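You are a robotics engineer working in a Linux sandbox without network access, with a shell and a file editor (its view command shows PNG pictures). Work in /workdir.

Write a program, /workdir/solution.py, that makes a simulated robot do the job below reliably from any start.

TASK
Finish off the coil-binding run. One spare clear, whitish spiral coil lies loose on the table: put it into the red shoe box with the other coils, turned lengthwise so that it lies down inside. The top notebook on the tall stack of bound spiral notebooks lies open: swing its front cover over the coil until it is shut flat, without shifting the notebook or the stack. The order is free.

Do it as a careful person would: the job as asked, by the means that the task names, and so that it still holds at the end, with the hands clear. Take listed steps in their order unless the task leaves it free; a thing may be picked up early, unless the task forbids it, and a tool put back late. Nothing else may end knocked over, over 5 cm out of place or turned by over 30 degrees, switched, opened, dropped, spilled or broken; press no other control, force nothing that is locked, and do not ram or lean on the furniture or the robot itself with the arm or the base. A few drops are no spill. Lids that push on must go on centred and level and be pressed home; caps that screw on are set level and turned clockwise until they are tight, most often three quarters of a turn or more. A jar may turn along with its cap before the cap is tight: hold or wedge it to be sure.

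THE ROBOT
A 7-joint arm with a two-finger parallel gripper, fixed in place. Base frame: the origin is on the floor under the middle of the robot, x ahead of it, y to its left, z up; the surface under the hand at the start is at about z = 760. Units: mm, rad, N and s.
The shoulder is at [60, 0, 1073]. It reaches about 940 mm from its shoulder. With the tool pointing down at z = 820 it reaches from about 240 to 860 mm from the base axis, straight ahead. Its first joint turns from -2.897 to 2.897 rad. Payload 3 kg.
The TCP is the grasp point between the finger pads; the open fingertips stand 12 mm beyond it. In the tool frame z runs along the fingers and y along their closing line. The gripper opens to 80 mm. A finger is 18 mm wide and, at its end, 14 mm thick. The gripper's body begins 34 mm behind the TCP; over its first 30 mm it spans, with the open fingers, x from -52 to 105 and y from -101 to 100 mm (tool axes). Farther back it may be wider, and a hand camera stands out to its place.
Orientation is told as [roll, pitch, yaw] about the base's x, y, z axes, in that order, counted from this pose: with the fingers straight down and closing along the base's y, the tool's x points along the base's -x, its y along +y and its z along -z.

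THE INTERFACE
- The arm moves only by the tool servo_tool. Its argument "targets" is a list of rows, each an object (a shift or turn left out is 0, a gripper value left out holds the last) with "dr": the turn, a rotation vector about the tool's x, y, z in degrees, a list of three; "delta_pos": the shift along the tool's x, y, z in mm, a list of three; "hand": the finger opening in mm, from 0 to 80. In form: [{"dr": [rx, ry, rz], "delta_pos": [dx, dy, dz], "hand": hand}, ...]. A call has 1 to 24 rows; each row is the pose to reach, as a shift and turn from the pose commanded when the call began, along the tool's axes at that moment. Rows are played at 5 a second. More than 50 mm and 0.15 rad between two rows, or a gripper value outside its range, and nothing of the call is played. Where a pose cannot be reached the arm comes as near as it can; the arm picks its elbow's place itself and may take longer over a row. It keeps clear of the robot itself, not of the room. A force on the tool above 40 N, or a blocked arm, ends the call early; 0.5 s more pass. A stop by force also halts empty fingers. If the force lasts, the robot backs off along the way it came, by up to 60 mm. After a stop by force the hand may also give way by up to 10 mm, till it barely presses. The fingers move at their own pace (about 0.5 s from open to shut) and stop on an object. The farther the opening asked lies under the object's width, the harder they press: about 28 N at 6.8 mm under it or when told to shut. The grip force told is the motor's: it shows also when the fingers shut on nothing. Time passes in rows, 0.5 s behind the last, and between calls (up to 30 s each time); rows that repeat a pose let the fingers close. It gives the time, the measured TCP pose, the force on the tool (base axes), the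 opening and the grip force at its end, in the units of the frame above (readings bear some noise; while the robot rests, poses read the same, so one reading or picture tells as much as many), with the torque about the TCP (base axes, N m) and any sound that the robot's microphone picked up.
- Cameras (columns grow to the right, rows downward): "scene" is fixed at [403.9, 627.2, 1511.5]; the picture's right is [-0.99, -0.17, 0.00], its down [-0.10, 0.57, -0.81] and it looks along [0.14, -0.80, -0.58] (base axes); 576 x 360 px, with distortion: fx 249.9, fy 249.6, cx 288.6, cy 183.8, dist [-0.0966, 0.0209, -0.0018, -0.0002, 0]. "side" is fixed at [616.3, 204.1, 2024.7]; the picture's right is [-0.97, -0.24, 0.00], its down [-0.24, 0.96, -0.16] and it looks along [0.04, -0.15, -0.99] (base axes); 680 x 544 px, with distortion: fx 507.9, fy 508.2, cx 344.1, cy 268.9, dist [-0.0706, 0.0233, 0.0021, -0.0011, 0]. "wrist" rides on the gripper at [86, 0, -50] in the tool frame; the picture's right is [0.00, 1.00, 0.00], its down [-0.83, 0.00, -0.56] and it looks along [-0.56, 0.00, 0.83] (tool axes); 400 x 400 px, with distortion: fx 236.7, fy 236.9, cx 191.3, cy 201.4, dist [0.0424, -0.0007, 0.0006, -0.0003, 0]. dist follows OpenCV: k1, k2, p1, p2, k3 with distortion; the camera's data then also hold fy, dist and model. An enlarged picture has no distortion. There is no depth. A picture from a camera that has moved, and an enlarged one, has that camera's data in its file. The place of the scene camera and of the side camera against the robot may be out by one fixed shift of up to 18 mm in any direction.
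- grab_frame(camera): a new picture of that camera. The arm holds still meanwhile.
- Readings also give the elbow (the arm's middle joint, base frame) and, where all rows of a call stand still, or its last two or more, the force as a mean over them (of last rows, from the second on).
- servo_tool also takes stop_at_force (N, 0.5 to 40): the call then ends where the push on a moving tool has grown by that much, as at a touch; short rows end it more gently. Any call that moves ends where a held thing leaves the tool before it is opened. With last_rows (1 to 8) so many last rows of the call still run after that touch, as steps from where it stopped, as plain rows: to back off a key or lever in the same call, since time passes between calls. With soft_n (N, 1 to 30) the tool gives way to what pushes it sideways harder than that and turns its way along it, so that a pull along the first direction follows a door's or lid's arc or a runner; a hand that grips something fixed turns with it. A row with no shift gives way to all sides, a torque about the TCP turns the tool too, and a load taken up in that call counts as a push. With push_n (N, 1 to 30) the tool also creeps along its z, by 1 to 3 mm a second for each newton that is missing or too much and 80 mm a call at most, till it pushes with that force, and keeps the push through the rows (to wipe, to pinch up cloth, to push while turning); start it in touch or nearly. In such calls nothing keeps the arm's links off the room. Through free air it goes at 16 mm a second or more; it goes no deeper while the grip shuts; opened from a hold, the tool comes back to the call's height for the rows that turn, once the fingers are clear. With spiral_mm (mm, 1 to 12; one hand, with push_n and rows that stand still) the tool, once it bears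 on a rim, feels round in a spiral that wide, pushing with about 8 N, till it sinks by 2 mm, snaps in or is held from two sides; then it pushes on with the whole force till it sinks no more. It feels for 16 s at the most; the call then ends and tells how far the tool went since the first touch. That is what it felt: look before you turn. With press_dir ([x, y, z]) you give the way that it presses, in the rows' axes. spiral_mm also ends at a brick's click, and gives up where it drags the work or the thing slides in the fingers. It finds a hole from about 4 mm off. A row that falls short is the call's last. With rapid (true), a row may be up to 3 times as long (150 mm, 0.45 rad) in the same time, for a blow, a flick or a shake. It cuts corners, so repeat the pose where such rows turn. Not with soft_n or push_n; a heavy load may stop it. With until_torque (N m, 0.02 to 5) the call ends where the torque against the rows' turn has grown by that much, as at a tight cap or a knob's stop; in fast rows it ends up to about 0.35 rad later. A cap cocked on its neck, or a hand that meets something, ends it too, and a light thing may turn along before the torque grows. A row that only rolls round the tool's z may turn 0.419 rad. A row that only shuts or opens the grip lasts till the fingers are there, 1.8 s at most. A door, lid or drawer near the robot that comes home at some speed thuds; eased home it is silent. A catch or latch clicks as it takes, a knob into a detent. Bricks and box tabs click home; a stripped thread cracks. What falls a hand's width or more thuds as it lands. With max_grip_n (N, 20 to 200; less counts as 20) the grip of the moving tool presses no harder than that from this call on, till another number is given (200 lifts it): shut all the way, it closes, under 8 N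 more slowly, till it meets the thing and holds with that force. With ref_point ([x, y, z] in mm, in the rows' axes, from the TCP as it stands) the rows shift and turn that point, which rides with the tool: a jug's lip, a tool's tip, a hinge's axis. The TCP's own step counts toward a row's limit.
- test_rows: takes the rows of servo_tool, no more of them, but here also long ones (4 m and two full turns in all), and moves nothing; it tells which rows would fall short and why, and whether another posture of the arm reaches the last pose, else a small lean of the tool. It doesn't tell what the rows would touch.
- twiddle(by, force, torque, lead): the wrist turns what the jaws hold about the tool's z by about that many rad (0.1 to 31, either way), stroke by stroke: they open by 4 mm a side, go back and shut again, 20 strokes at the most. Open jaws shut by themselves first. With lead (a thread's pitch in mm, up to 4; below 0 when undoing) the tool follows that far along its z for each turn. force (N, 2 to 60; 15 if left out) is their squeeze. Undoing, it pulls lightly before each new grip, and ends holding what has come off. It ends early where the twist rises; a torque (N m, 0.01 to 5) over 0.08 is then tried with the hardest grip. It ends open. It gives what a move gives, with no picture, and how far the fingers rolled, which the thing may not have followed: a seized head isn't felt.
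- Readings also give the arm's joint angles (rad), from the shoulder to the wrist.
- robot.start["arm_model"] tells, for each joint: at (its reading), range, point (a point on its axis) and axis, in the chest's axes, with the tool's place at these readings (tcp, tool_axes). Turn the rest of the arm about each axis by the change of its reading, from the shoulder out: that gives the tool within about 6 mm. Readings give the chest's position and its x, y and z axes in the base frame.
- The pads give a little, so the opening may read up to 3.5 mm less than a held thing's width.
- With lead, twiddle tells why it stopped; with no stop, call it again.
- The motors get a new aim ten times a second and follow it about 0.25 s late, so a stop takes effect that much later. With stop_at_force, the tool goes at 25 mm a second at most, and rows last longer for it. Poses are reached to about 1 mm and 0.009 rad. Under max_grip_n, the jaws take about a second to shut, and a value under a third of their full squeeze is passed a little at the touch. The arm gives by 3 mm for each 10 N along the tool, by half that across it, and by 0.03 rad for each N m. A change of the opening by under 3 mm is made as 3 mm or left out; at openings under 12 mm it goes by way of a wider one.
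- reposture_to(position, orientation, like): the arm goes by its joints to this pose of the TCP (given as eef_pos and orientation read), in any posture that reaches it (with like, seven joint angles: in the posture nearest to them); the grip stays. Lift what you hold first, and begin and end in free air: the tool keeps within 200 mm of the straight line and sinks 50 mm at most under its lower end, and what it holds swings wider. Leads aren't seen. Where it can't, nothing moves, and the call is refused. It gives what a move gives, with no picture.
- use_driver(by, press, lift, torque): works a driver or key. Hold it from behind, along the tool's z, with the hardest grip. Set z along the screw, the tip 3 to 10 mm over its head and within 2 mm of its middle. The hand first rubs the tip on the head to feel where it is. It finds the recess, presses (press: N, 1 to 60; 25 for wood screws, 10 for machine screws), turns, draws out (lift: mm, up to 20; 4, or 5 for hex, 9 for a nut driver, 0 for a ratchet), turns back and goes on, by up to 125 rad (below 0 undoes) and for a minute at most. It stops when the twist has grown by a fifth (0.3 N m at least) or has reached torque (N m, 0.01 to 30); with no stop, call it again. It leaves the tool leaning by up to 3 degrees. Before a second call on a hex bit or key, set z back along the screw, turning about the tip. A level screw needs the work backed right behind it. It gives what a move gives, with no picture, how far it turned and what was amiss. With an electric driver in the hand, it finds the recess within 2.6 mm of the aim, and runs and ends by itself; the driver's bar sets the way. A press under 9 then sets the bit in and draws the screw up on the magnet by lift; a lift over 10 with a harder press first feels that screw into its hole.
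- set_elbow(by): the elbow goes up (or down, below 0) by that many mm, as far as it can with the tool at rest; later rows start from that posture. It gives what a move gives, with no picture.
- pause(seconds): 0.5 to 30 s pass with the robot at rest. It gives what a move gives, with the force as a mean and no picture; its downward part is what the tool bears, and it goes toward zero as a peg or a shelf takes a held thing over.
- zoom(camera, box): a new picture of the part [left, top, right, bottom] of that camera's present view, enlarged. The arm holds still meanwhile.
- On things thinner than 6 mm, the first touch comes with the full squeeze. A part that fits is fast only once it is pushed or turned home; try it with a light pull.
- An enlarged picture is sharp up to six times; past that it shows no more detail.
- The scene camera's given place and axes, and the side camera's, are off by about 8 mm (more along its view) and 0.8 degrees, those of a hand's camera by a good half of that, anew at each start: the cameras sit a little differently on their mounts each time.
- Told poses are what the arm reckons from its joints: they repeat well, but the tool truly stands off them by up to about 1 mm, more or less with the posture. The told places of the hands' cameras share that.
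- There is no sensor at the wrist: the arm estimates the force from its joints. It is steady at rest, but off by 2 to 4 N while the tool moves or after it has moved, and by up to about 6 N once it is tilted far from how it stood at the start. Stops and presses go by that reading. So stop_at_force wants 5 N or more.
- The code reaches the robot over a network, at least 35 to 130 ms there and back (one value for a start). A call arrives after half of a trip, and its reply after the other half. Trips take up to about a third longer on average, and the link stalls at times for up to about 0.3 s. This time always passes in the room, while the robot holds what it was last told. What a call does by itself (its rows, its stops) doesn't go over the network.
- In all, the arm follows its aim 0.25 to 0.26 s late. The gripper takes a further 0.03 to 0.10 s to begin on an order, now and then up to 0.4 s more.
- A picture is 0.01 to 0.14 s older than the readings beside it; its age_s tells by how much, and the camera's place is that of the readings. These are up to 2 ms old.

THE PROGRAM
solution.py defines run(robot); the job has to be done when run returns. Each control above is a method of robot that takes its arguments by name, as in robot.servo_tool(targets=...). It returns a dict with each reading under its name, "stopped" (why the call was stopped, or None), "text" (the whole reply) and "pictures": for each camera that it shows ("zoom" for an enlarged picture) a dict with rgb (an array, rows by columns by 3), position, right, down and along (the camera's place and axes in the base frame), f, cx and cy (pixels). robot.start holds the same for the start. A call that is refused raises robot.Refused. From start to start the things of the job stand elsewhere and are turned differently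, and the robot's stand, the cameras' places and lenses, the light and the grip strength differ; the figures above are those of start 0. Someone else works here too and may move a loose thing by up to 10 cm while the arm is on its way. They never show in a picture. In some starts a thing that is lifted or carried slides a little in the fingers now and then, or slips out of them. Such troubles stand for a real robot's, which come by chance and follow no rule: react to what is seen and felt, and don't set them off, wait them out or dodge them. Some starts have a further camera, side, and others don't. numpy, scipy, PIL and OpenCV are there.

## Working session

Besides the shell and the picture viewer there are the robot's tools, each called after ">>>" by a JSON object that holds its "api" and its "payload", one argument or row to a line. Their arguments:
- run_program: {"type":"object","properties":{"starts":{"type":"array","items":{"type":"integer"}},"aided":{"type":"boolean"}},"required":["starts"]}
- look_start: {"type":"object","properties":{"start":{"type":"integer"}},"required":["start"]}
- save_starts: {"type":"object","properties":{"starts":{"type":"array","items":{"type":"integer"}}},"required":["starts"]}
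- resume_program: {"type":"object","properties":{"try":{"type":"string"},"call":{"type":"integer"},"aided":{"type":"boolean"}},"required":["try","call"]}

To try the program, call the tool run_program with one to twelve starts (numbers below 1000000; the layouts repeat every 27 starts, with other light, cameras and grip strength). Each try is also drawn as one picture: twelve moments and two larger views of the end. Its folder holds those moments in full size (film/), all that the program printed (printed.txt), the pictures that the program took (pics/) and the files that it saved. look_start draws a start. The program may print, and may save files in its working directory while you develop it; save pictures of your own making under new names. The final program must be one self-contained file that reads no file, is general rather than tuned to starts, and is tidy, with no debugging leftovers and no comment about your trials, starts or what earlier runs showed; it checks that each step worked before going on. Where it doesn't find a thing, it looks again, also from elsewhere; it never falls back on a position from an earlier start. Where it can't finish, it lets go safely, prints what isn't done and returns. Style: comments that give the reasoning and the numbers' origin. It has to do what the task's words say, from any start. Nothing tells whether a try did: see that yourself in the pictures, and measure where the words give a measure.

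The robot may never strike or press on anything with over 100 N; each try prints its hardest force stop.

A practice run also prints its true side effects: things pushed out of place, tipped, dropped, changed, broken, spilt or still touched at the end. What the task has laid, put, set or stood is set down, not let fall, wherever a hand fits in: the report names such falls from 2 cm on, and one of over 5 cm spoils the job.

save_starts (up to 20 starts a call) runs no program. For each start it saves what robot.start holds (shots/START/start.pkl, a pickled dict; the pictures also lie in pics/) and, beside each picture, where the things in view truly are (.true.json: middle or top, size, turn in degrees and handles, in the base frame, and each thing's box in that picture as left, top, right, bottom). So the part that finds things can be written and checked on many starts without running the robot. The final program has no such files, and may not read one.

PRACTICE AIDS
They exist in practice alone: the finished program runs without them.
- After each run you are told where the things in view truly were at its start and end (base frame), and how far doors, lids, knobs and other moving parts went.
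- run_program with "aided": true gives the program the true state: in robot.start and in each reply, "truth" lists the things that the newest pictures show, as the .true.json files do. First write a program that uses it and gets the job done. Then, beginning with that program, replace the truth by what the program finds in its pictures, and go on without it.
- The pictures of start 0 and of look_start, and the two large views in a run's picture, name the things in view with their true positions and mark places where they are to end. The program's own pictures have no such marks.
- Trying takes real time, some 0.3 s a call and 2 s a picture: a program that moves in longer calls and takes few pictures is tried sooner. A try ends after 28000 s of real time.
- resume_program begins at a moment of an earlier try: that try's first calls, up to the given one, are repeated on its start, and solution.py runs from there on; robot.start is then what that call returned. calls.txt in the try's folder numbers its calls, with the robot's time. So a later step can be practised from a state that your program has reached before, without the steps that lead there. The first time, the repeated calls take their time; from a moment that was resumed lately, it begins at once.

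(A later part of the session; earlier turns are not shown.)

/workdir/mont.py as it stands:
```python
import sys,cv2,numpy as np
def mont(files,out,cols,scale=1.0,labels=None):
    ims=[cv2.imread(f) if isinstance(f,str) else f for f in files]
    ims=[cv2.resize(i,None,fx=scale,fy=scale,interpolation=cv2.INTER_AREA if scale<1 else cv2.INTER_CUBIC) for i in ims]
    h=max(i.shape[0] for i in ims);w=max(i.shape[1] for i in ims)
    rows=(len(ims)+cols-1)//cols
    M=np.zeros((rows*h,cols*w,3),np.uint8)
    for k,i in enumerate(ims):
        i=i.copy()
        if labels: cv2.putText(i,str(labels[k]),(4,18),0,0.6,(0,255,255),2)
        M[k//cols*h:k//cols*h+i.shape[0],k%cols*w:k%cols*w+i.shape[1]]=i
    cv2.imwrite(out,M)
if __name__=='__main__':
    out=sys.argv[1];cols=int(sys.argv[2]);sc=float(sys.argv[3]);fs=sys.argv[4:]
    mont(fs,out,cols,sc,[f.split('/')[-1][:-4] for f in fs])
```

View /workdir/v/a.png

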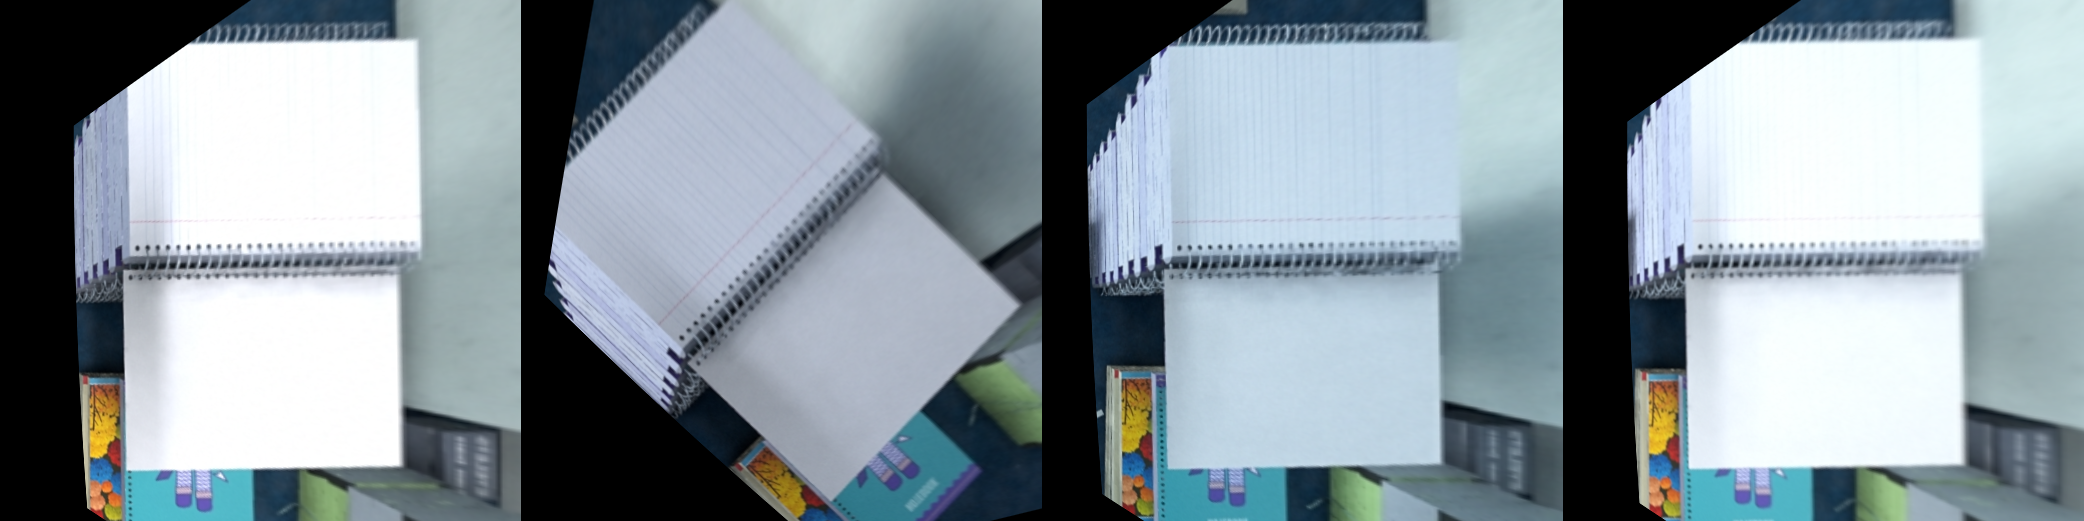

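```bash
cd /workdir && ls && cat src/a_head.py src/b_geom.py src/c_view.py
```

```text
devaid.py
devlib.py
e1.py
e2.py
e3.py
e4.py
e5.py
e6.py
lv.py
mont.py
off.py
pics
quiet.py
runs
shots
solution.py
src
start0
t1.py
t2.py
t3.py
tab.py
v
"""Shut the open notebook on the tall stack, then lay the loose coil in the shoe box.

Everything is measured with the wrist camera. Lengths are in mm, in the base frame.
"""
import itertools

import cv2
import numpy as np
from scipy import ndimage, optimize
from scipy.spatial.transform import Rotation

UP = np.array([0.0, 0.0, 1.0])


def unit(v):
    v = np.asarray(v, float)
    return v / np.linalg.norm(v)


def turn(axis, angle):
    return Rotation.from_rotvec(unit(axis) * angle).as_matrix()


def heading(angle):
    return np.array([np.cos(angle), np.sin(angle), 0.0])


def angle_of(v):
    return np.arctan2(v[1], v[0])


def wrap(angle):
    return (angle + np.pi) % (2 * np.pi) - np.pi


def at_height(p, z):
    return np.array([p[0], p[1], z])


def tool_axes(z, y):
    """Tool axes (as columns) with the fingers along z, closing as nearly along y as can be."""
    z = unit(z)
    y = unit(y - z * (y @ z))
    return np.column_stack([np.cross(y, z), y, z])


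class View:
    """One picture with its camera. `mount` is the camera's true turn and shift against the
    told ones, in its own axes; all wrist pictures of a run share it."""

    def __init__(self, picture, mount, hidden=()):
        self.rgb = np.ascontiguousarray(picture["rgb"])
        self.told_axes = np.column_stack([picture[k] for k in ("right", "down", "along")])
        self.told_place = np.array(picture["position"], float)
        self.focal = np.array([picture["f"], picture.get("fy", picture["f"])], float)
        self.centre = np.array([picture["cx"], picture["cy"]], float)
        self.dist = np.array(picture.get("dist", np.zeros(5)), float)
        self.mount = mount
        self.free = np.ones(self.rgb.shape[:2], np.float32)
        for corners in hidden:
            pixels = self.project(corners)
            outline = cv2.convexHull(np.nan_to_num(pixels[~np.isnan(pixels[:, 0])]).astype(np.int32))
            if outline is not None:
                cv2.fillConvexPoly(self.free, outline, 0)

    def pose(self, mount=None):
        mount = self.mount if mount is None else mount
        return (self.told_place + self.told_axes @ mount[3:],
                self.told_axes @ Rotation.from_rotvec(mount[:3]).as_matrix())

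    def project(self, points):
        """Pixels of base-frame points; NaN for those behind or far beside the camera."""
        place, axes = self.pose()
        local = (points - place) @ axes
        depth = np.where(local[..., 2] > 10, local[..., 2], np.nan)
        x, y = local[..., 0] / depth, local[..., 1] / depth
        r2 = x * x + y * y
        r2 = np.where(r2 < 4, r2, np.nan)
        k1, k2, p1, p2, k3 = self.dist
        gain = 1 + r2 * (k1 + r2 * (k2 + r2 * k3))
        bent = np.stack([x * gain + 2 * p1 * x * y + p2 * (r2 + 2 * x * x),
                         y * gain + 2 * p2 * x * y + p1 * (r2 + 2 * y * y)], -1)
        return bent * self.focal + self.centre

    def sights(self, pixels):
        """Unit lines of sight of pixels, in the camera's axes."""
        plain = ((pixels - self.centre) / self.focal).reshape(-1, 1, 2)
        flat = cv2.undistortPoints(plain, np.eye(3), self.dist)[:, 0]
        lines = np.column_stack([flat, np.ones(len(flat))])
        return lines / np.linalg.norm(lines, axis=1, keepdims=True)

    def sample(self, image, points):
        """An image's values at a 2-D array of base-frame points, and where those are in view."""
        pixels = np.nan_to_num(self.project(points), nan=-9).astype(np.float32)
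        values = cv2.remap(image, pixels, None, cv2.INTER_LINEAR)
        return values, cv2.remap(self.free, pixels, None, cv2.INTER_LINEAR) > 0.99


def finger_hulls(place, axes, gap):
    """Corners of two hulls that hold the fingers with 3 mm to spare."""
    hulls = []
    for side in (-1, 1):
        corners = [(x, side * (gap / 2 + y), z) for x in (-13, 13)
                   for y, z in ((-3, 15), (17, 15), (-3, -12), (34, -36), (8, -36))]
        hulls.append(place + np.array(corners) @ axes.T)
    return hulls


def landmarks(view):
    """Lines of sight and descriptors of a picture's distinct spots."""
    grey = cv2.createCLAHE(2.0, (4, 4)).apply(cv2.cvtColor(view.rgb, cv2.COLOR_RGB2GRAY))
    free = cv2.erode(view.free, np.ones((9, 9))).astype(np.uint8)
    finder = cv2.SIFT_create(1200, contrastThreshold=0.015, enable_precise_upscale=True)
    spots, descriptors = finder.detectAndCompute(grey, free)
    if len(spots) < 2:
        return np.zeros((0, 3)), np.zeros((0, 128), np.float32)
    descriptors = np.sqrt(descriptors / descriptors.sum(1, keepdims=True))
    return view.sights(np.array([s.pt for s in spots])), descriptors


def calibrate(views, mount):
    """Refine the camera's mount in place, so that the lines of sight of spots seen in two
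    pictures meet. Returns the meeting points."""
    marks = [landmarks(v) for v in views]
    index, sight = [], []
    for i, j in itertools.combinations(range(len(views)), 2):
        if np.linalg.norm(views[i].told_place - views[j].told_place) < 60 or not len(marks[j][0]):
            continue
        for best, second in cv2.BFMatcher().knnMatch(marks[i][1], marks[j][1], k=2):
            if best.distance < 0.8 * second.distance:
                index.append((i, j))
                sight.append((marks[i][0][best.queryIdx], marks[j][0][best.trainIdx]))
    if len(index) < 50:
        return np.zeros((0, 3))
    index, sight = np.array(index), np.array(sight)

    def meet(trial):
        poses = [v.pose(trial) for v in views]
        places = np.array([p[0] for p in poses])[index]
        lines = np.einsum("nkij,nkj->nki", np.array([p[1] for p in poses])[index], sight)
        a, b, base = lines[:, 0], lines[:, 1], places[:, 1] - places[:, 0]
        normal = np.cross(a, b)
        reach = np.sum(np.cross(base, b) * normal, 1) / np.sum(normal * normal, 1)
        spread = np.hypot(np.linalg.norm(np.cross(base, a), axis=1),
                          np.linalg.norm(np.cross(base, b), axis=1))
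        miss = np.sum(base * normal, 1) / spread * views[0].focal[0]  # in pixels
        return miss, reach, places[:, 0] + a * reach[:, None]

    likely = np.repeat([0.008, 4.5], 3)  # the mount's stated error, rad and mm
    for gate, noise in ((8, 1.5), (2.5, 0.5), (1.2, 0.3)):
        miss, reach, _ = meet(mount)
        good = (np.abs(miss) < gate) & (reach > 150) & (reach < 1500)
        fit = optimize.least_squares(
            lambda m: np.r_[meet(m * likely)[0][good] / noise, 2 * m], mount / likely, loss="soft_l1")
        mount[:] = fit.x * likely
    miss, reach, points = meet(mount)
    return points[(np.abs(miss) < 0.7) & (reach > 150) & (reach < 1500)]
```

```bash
cd /workdir && cat src/d_find.py && cat off.py && cat t3.py
```

```text
def paleness(view):
    """The weakest colour channel, 1 for the picture's white: high on paper and wire, low on
    the blue table top and on printed covers."""
    weakest = view.rgb.min(2).astype(np.float32)
    return np.minimum(weakest / max(np.percentile(weakest, 98), 120), 1).astype(np.float32)


def warmth(view):
    """Log of red over blue, whatever the brightness: about -1 on the table top, 0 on card."""
    rgb = view.rgb.astype(np.float32) + 8
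    return np.log(rgb[..., 0] / rgb[..., 2])


def plan(middle, half, step, z):
    """A square of points on a level plane: x along the columns, y along the rows."""
    line = np.arange(-half, half + step / 2, step)
    x, y = np.meshgrid(middle[0] + line, middle[1] + line)
    return np.dstack([x, y, np.full_like(x, z)])


def lay_out(views, images, points):
    """Each view's image laid on a plane; NaN where the view does not show it."""
    layers = []
    for view, image in zip(views, images):
        values, seen = view.sample(image, points)
        layers.append(np.where(seen, values, np.nan))
    return np.array(layers)


def scan(layer, points, rate, turn_step, keep=1):
    """Try a pattern at every place and turn of a plan. `rate(mean)` gives its marks, where
    mean(u0, u1, v0, v1) is the layer's mean over that patch of the pattern (NaN if most of it
    is unseen). Returns the best separate finds as (mark, place, angle of u)."""
    size, step = len(layer), points[0, 1, 0] - points[0, 0, 0]
    seen = ~np.isnan(layer)
    both = np.dstack([np.where(seen, layer, 0), seen]).astype(np.float32)
    best, best_angle = np.full(layer.shape, -9.0, np.float32), np.zeros(layer.shape)
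    margin = int(260 / step)
    for degrees in np.arange(0, 180, turn_step):
        spin = cv2.getRotationMatrix2D((size / 2 - 0.5,) * 2, float(degrees), 1)
        padded = cv2.copyMakeBorder(cv2.warpAffine(both, spin, (size, size)), *[margin] * 4, 0)
        sums = cv2.integral(padded, sdepth=cv2.CV_64F)

        def mean(*patch):
            u0, u1, v0, v1 = (int(np.floor(p / step + 1)) + margin for p in patch)
            total = (sums[v1:v1 + size, u1:u1 + size] - sums[v0:v0 + size, u1:u1 + size]
                     - sums[v1:v1 + size, u0:u0 + size] + sums[v0:v0 + size, u0:u0 + size])
            enough = total[..., 1] > 0.4 * (u1 - u0) * (v1 - v0)
            return np.where(enough, total[..., 0] / np.maximum(total[..., 1], 1e-6), np.nan)

        marks = np.nan_to_num(rate(mean), nan=-9).astype(np.float32)
        marks = cv2.warpAffine(marks, spin, (size, size), borderValue=-9,
                               flags=cv2.INTER_NEAREST | cv2.WARP_INVERSE_MAP)
        best_angle[marks > best] = np.radians(degrees)
        best = np.maximum(best, marks)
    finds = []
    for _ in range(keep):
        spot = np.unravel_index(best.argmax(), best.shape)
        finds.append((float(best[spot]), points[spot], best_angle[spot]))
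        best[np.linalg.norm(points - points[spot], axis=2) < 150] = -9
    return finds


class Panel:
    """A level rectangle; `size` runs along u, then v."""

    def __init__(self, middle, angle, size):
        self.middle, self.angle, self.size = np.array(middle, float), float(angle), size
        self.u, self.v = heading(angle), heading(angle + np.pi / 2)

    def sides(self):
        """Each side's outward direction, its distance from the middle and its length."""
        a, b = self.size
        return (self.u, a / 2, b), (self.v, b / 2, a), (-self.u, a / 2, b), (-self.v, b / 2, a)


def fit_panel(views, images, panel, least_step, reaches=(20, 10, 5, 3), keep_height=False):
    """Fit a panel to the edges where the images fall by at least `least_step` on leaving it.
    Returns it with the share of each side that lies on such an edge (NaN if unseen)."""
    for reach in reaches:
        offsets = np.arange(-reach - 2, reach + 2.1, 0.5)
        found, side_of, eye, tried = [], [], [], np.zeros(4)
        for view, image in zip(views, images):
            for side, (out, distance, length) in enumerate(panel.sides()):
                along = np.arange(8 - length / 2, length / 2 - 7, 5.0)
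                edge = panel.middle + out * distance + along[:, None] * np.cross(UP, out)
                values, seen = view.sample(image, edge[:, None] + offsets[:, None] * out)
                smooth = ndimage.gaussian_filter(values, (0.7, 1.5))
                fall = np.where(seen[:, :-8] & seen[:, 8:], smooth[:, :-8] - smooth[:, 8:], 0)
                shown = seen[:, len(offsets) // 2 - 4] & seen[:, len(offsets) // 2 + 4]
                clear = shown & (fall.max(1) > least_step)
                tried[side] += shown.sum()
                found.append((edge + offsets[4:-4][fall.argmax(1), None] * out)[clear])
                side_of += [side] * clear.sum()
                eye += [view.pose()[0]] * clear.sum()
        if len(side_of) < 12:
            return panel, np.zeros(4)
        found, side_of, eye = np.concatenate(found), np.array(side_of), np.array(eye)

        def moved(change):
            lift = 0 if keep_height else change[2]
            return Panel(panel.middle + [change[0], change[1], lift], panel.angle + change[3] / 150,
                         panel.size)

        def misses(change):
            trial = moved(change)
            out, distance, _ = (np.array(part)[side_of] for part in zip(*trial.sides()))
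            points = eye + (found - eye) * ((trial.middle[2] - eye[:, 2]) / (found - eye)[:, 2])[:, None]
            return np.sum((points - trial.middle) * out, 1) - distance

        fit = optimize.least_squares(lambda c: np.r_[misses(c), 0.02 * c], np.zeros(4),
                                     loss="cauchy", f_scale=reach / 4)
        on_edge = np.bincount(side_of, np.abs(misses(fit.x)) < 2.5, 4)
        panel = moved(fit.x)
    return panel, np.where(tried >= 8, on_edge / np.maximum(tried, 1), np.nan)


LEAF = (200.0, 275.0)  # a notebook leaf, across and along the binding
LEAF_OFFSET = 113.0    # from the binding's axis to the middle of a leaf
LEAF_DROP = 8.0        # the open cover lies this far under that axis, the shut one as far over it


def guess_notebook(views, table):
    """Places where a raised, level patch as big as two leaves is white from everywhere."""
    images = [paleness(v) for v in views]
    outer, half = LEAF_OFFSET + LEAF[0] / 2, LEAF[1] / 2

    def rate(mean):
        inside = np.min([mean(u0, u0 + 175, v0, v0 + 130) for u0 in (5 - outer, outer - 180)
                         for v0 in (5 - half, half - 135)], 0)
        around = np.array([mean(outer + 8, outer + 40, -half, half),
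                           mean(-outer - 40, -outer - 8, -half, half),
                           mean(-outer, outer, half + 8, half + 40),
                           mean(-outer, outer, -half - 40, -half - 8)])
        around = np.where(np.isnan(around), 0.7 * inside, around)
        return inside - around.mean(0) + 0.5 * (inside - mean(-10, 10, -half, half))

    finds = []
    for height in range(150, 360, 25):
        points = plan((150, 0), 1200, 8, table + height)
        finds += scan(np.fmin.reduce(lay_out(views, images, points)), points, rate, 6)
    return sorted(finds, key=lambda find: -find[0])


import pickle,glob,time,sys
src=''.join(open(f).read() for f in sorted(glob.glob('/workdir/src/*.py')))
exec(compile(src,'src','exec'))
np.set_printoptions(precision=1,suppress=True,linewidth=160)
def load(run):
    L=pickle.load(open(run+'/log.pkl','rb')); mount=np.zeros(6)
    for l in L:
        wr=l['tag'] not in('start_scene','start_side')
        l['v']=View(l['pic'],mount if wr else np.zeros(6),finger_hulls(l['p'],l['R'],l['gap']) if wr else ())
    return L,mount
def vs(L,*tags): return [l['v'] for l in L if l['tag'] in tags]
def truth(L,name,tag=None):
    for l in L:
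        if tag and l['tag']!=tag: continue
        for t in l['truth']:
            if t['name']==name: return t
RUNS=sorted(glob.glob('/workdir/runs/*/log.pkl')); RUNS=[r[:-8] for r in RUNS]
from off import *
tiles=[]
for r in RUNS:
    L,m=load(r); s=r.split('/')[-1]
    c=truth(L,'notebook cover')
    calibrate(vs(L,'survey','book','box','coil','shut'),m)
    V=vs(L,'book'); I=[paleness(v) for v in V]
    ang=np.radians(89 if c['axis'][0]<-.9 else 44); u=heading(ang); v=heading(ang+np.pi/2); M=np.array(c['pivot'])
    def prof(P,out,z):
        o=np.arange(-20,20,.25); res=[]
        for view,im in zip(V,I):
            val,seen=view.sample(im,at_z(P[:,None]+o[:,None]*out,z)); g=-ndimage.gaussian_filter1d(np.median(val,0),2,order=1); res.append(o[g.argmax()])
        return np.array(res)
    def at_z(P,z): P=P.copy(); P[...,2]=z; return P
    t=np.arange(-100,100,5.)[:,None]; t2=np.arange(40,190,5.)[:,None]
    print(s,'outer',208+prof(M+208*u+t*v,u,1012),'inner',8-prof(M+8*u+t*v,-u,1012),'near',137+prof(M+t2*u+137*v,v,1012),'far',137+prof(M+t2*u-137*v,-v,1012),'page',208+prof(M-208*u+t*v,-u,1028),8-prof(M-8*u+t*v,u,1028))
    if len(tiles)<4:
        P=plan(M,260,1,1012); tiles.append(V[1].sample(V[1].rgb,P)[0][:,:,::-1].copy())
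from mont import mont
mont(tiles,'v/a.png',4)
```

```bash
cd /workdir && cat devlib.py devaid.py e5.py quiet.py mont.py lv.py
```

```text
import numpy as np, cv2, pickle
from scipy.spatial.transform import Rotation as Rot
R0=np.diag([-1.,1.,-1.])
def unit(v): v=np.asarray(v,float); return v/np.linalg.norm(v)
def rot(axis,ang): return Rot.from_rotvec(unit(axis)*ang).as_matrix()
def frame(z,y):
    z=unit(z); y=np.asarray(y,float); y=unit(y-z*(y@z)); return np.column_stack([np.cross(y,z),y,z])
class Arm:
    def __init__(s,robot):
        s.r=robot; s.last=robot.start
    @property
    def p(s): return np.array(s.last['eef_pos'],float)
    @property
    def R(s): return Rot.from_euler('xyz',s.last['orientation']).as_matrix()@R0
    def call(s,name,**k):
        out=getattr(s.r,name)(**k)
        if 'eef_pos' in out: s.last=out
        return out
    def path(s,poses,hand=None,step=40,turn=0.12,**k):
        pts=[];p,R=s.p,s.R
        for q,Q in poses:
            q=np.asarray(q,float)
            rv=Rot.from_matrix(R.T@Q).as_rotvec()
            n=max(1,int(np.ceil(max(np.linalg.norm(q-p)/step,np.linalg.norm(rv)/turn))))
            for i in range(1,n+1): pts.append((p+(q-p)*i/n,R@Rot.from_rotvec(rv*i/n).as_matrix()))
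            p,R=q,Q
        out=None
        for i in range(0,len(pts),24):
            p,R=s.p,s.R
            rows=[]
            for q,Q in pts[i:i+24]:
                row={'delta_pos':(R.T@(q-p)).tolist(),'dr':np.degrees(Rot.from_matrix(R.T@Q).as_rotvec()).tolist()}
                if hand is not None: row['hand']=hand
                rows.append(row)
            out=s.call('servo_tool',targets=rows,**k)
            if out['stopped']: print('STOP',out['stopped']); break
        q,Q=pts[-1]
        print('at',s.p,'err',np.round(s.p-q,1),round(np.linalg.norm(Rot.from_matrix(s.R.T@Q).as_rotvec()),3),'q',s.last['joint angles'],'F',s.last['wrist_force'],'t',s.last['time_s'])
        return out
    def go(s,p,R=None,**k): return s.path([(p,s.R if R is None else R)],**k)
    def grip(s,w,n=3,**k):
        out=s.call('servo_tool',targets=[{'hand':w}]*n,**k); print('gap',out['finger_gap'],out['gripper_force']); return out
def T(o,name): return [t for t in o['truth'] if t['name']==name]
def show(robot,cam='wrist',names=('binding coil','shoe box')):
    o=robot.grab_frame(camera=cam)
    print('    ',[(t['name'][:4],t['centre'],t.get('yaw'),t.get('tilt'),t.get('now')) if 'now' not in t else ('cover',t['now'],t['pivot']) for t in o['truth'] if t['name'] in names])
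    return o
def zoom_at(robot,cam,p,half):
    c=robot.start['pictures'][cam]; d=np.asarray(p)-c['position']; z=d@c['along']
    xy=np.array([d@c['right'],d@c['down']])/z; r2=xy@xy; k=c['dist']; xy=xy*(1+k[0]*r2+k[1]*r2*r2)
    u,v=xy*c['f']+[c['cx'],c['cy']]; H,W=c['rgb'].shape[:2]; h=half*c['f']/z; w=h*W/H
    u=np.clip(u,w,W-w); v=np.clip(v,h,H-h)
    return robot.zoom(camera=cam,box=[int(u-w),int(v-h),int(u+w),int(v+h)])
Z=np.array([0,0,1.]); SH=np.array([60,0,0.])
def hdir(a): return np.array([np.cos(a),np.sin(a),0])
def azim(p): return np.arctan2(p[1],p[0]-60)
def wrap(a): return (a+np.pi)%(2*np.pi)-np.pi
def aim(cam,target,yaw,off=14):
    """tool pose with the camera at cam and target off degrees above the picture's middle"""
    l=unit(np.asarray(target,float)-cam); right=np.cross(Z,hdir(yaw)); right=unit(right-l*(right@l))
    z=rot(right,np.radians(34.2-off))@l
    R=frame(z,right); return cam-R@[86,0,-50],R
LOG=[]
def snap(a,tag,box=None):
    o=a.r.grab_frame(camera='wrist') if box is None else a.r.zoom(camera='wrist',box=box)
    pic=list(o['pictures'].values())[0]
    LOG.append(dict(tag=tag,pic=pic,p=a.p,R=a.R,gap=a.last['finger_gap'],truth=o['truth'],q=a.last['joint angles']))
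    pickle.dump(LOG,open('log.pkl','wb'))
    for t in o['truth']:
        if t['name']=='binding coil' and (t['centre'][2]!=778 and True): KN['coil']=t
        if t['name']=='shoe box': KN['box']=t
        if t['name']=='notebook cover': KN['cover']=t
    c=KN.get('coil',{});b=KN.get('box',{})
    print('   #',tag,c.get('centre'),c.get('yaw'),'box',b.get('centre'),b.get('yaw'),'cov',KN.get('cover',{}).get('now'),'inhand',np.round(a.R.T@(np.array(c['centre'])-a.p),1) if a.last['finger_gap']<33 else '')
    return o
KN={}
def run(robot):
    a=Arm(robot); rng=np.random.default_rng(int(abs(a.p[0])*10))
    for t in robot.start['truth']: KN[{'binding coil':'coil','shoe box':'box','notebook cover':'cover'}.get(t['name'],'x')]=t
    for k,v in robot.start['pictures'].items(): LOG.append(dict(tag='start_'+k,pic=v,p=a.p,R=a.R,gap=80,truth=robot.start['truth']))
    jit=lambda s:np.r_[rng.uniform(-s,s,2),0]
    for az in (40,0,-40):
        az=np.radians(az); a.go(SH+hdir(az*0.5)*380+Z*1340,frame(-Z,np.cross(Z,hdir(az)))); snap(a,'survey')
    c=KN['cover']; A=-unit(c['axis']); E=np.cross(Z,A); M=np.array(c['pivot']); O=M-137.5*A
    J=jit(12)
    for s,back,up in ((-1,330,330),(0,260,290),(1,330,330)):
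        cam=M+J-A*back+E*(s*130+40)+Z*up
        a.go(*aim(cam,M+J+E*30,np.arctan2(A[1],A[0])-s*0.35,10)); snap(a,'book')
    RAD=210; beta=np.radians(30); W=44
    Rm=frame(A*np.sin(beta)-Z*np.cos(beta),E)
    def pose(phi,ky,out=0):
        f=np.radians(phi); r=E*np.cos(f)+Z*np.sin(f); n=-E*np.sin(f)+Z*np.cos(f)
        K=O+(RAD+out)*r-8*n
        R=rot(A,np.radians((phi-90)*60/90))@Rm
        return K-R@np.array([8,ky,-16]),R
    a.call("set_elbow",by=200)
    p,R=pose(0,8,60)
    a.path([(p+[0,0,120],R),(p,R)],hand=W)
    a.go(*pose(0,8)); snap(a,'fork')
    a.path([pose(f,W/2*np.clip((95-f)/20,-1,1)) for f in range(0,131,5)]); snap(a,'swing')
    a.path([pose(f,-W/2) for f in np.arange(132.5,172.6,2.5)]); snap(a,'down')
    a.path([pose(173,-W/2,10),pose(175,-W/2,22),pose(175,-W/2,45)],step=5)
    a.go(a.p+Z*130,hand=80)
    for s,back,up in ((-1,330,330),(1,330,330)):
        cam=M+J-A*back+E*(s*130-100)+Z*up
        a.go(*aim(cam,M+J-E*100,np.arctan2(A[1],A[0])-s*0.35,10)); snap(a,'shut')
    a.call("set_elbow",by=200)
    B=np.array(KN['box']['centre'])+jit(30); B[2]=872; az=azim(B); tg=np.cross(Z,hdir(az))
    for s in (-1,1):
        a.go(*aim(B+Z*380+tg*s*70,B,az+s*0.5+0.3)); snap(a,'box')
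    C=np.array(KN['coil']['centre'])+jit(20); az=azim(C); tg=np.cross(Z,hdir(az))
    for s in (-1,1):
        a.go(*aim(C+Z*380-hdir(az)*90+tg*s*60,C,az+s*0.5+0.3)); snap(a,'coil'); snap(a,'coilzoom',[70,20,310,260])
    a.call("set_elbow",by=200)
    for attempt in range(3):
        C=np.array(KN['coil']['centre']); d=hdir(np.radians(KN['coil']['yaw']+90))
        d=min((d,-d),key=lambda d:abs(wrap(np.arctan2(-d[1],-d[0])-azim(C)-0.785)))
        n=np.cross(Z,d); n*=np.sign(n@hdir(azim(C)))
        rho=np.radians(13); tau=np.radians(9)
        z=-Z*np.cos(rho)+n*np.sin(rho); R=frame(z,np.cross(z,d))@rot([0,1,0],tau); z=R[:,2]
        G=C-d*102
        a.go(G-z*200,R,hand=48); snap(a,'hover1')
        a.go(G-z*70); snap(a,'hover2')
        if np.linalg.norm(np.array(KN['coil']['centre'])-C)>3: print('MOVED'); a.go(G-z*200); continue
        a.go(G-z*25); a.go(G+z*5,stop_at_force=6); print('touch',np.round(a.p-G,1),a.R.T@(G-a.p))
        a.go(G-z*9)
        a.grip(0,7,max_grip_n=20); snap(a,'gripped')
        a.go(a.p-z*40,step=20); a.go(a.p+Z*130-n*30); snap(a,'lifted')
        break
    held=np.array([102*np.cos(tau),0,9+102*np.sin(tau)])
    b=KN['box']; B=np.array(b['centre']); d=hdir(np.radians(b['yaw']+90))
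    d=min((d,-d),key=lambda d:abs(wrap(np.arctan2(-d[1],-d[0])-azim(B)-0.785)))
    n=np.cross(Z,d); n*=-np.sign(n@hdir(azim(B-d*100)))
    rho=np.radians(24); z=-Z*np.cos(rho)+n*np.sin(rho); R=frame(z,np.cross(z,d))
    mid=(a.p+a.R@held+B)/2; mid[2]=945; mid-=A*max(0,(mid-O)@A+220)
    a.go(mid-a.R@held); a.go(mid-R@held,R); snap(a,'mid')
    a.call("set_elbow",by=200)
    for attempt in range(3):
        b=KN['box']; B=np.array(b['centre'])
        P=B-d*97+n*(89.5-41); P[2]=805; P=P-z*9
        a.go(np.r_[P[:2],1050],R); snap(a,'high')
        a.go(np.r_[P[:2],945],R); snap(a,'above')
        if np.linalg.norm(np.array(KN['box']['centre'])-B)<3: break
        print('BOXMOVED')
    a.go(P+Z*50,step=25)
    a.go(P-Z*10,stop_at_force=6); o=snap(a,'in'); print('short by',a.p-P,[t['centre'] for t in T(o,'binding coil')][:1])
    a.grip(38,4); o=snap(a,'released'); print([(t['centre'],t['yaw']) for t in T(o,'binding coil')][:1])
    a.go(np.r_[a.p[:2],1000]); snap(a,'out')
    B[2]=872; az=azim(B); a.go(*aim(B+Z*350,B,az+0.6),hand=80); snap(a,'final'); snap(a,'finalzoom',[70,20,310,260])
import builtins
def print(*a,**k):
    with open('log.txt','a') as f: builtins.print(*a,file=f)
import sys,cv2,numpy as np
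def mont(files,out,cols,scale=1.0,labels=None):
    ims=[cv2.imread(f) if isinstance(f,str) else f for f in files]
    ims=[cv2.resize(i,None,fx=scale,fy=scale,interpolation=cv2.INTER_AREA if scale<1 else cv2.INTER_CUBIC) for i in ims]
    h=max(i.shape[0] for i in ims);w=max(i.shape[1] for i in ims)
    rows=(len(ims)+cols-1)//cols
    M=np.zeros((rows*h,cols*w,3),np.uint8)
    for k,i in enumerate(ims):
        i=i.copy()
        if labels: cv2.putText(i,str(labels[k]),(4,18),0,0.6,(0,255,255),2)
        M[k//cols*h:k//cols*h+i.shape[0],k%cols*w:k%cols*w+i.shape[1]]=i
    cv2.imwrite(out,M)
if __name__=='__main__':
    out=sys.argv[1];cols=int(sys.argv[2]);sc=float(sys.argv[3]);fs=sys.argv[4:]
    mont(fs,out,cols,sc,[f.split('/')[-1][:-4] for f in fs])
import pickle,sys,cv2,numpy as np
from mont import mont
L=pickle.load(open(sys.argv[1]+'/log.pkl','rb'))
tags=sys.argv[2].split(',') if len(sys.argv)>2 else None
L=[l for l in L if (tags is None and not l['tag'].startswith('start')) or (tags and l['tag'] in tags)]
mont([l['pic']['rgb'][:,:,::-1].copy() for l in L],'v/a.png',7 if tags is None else 4,0.7 if tags is None else 1,[l['tag'] for l in L])
```

```bash
cd /workdir && python3 lv.py runs/008_start3 && nproc && free -g
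```

```text
2
               total        used        free      shared  buff/cache   available
Mem:               3           0           3           0           0           3
Swap:              0           0           0
```

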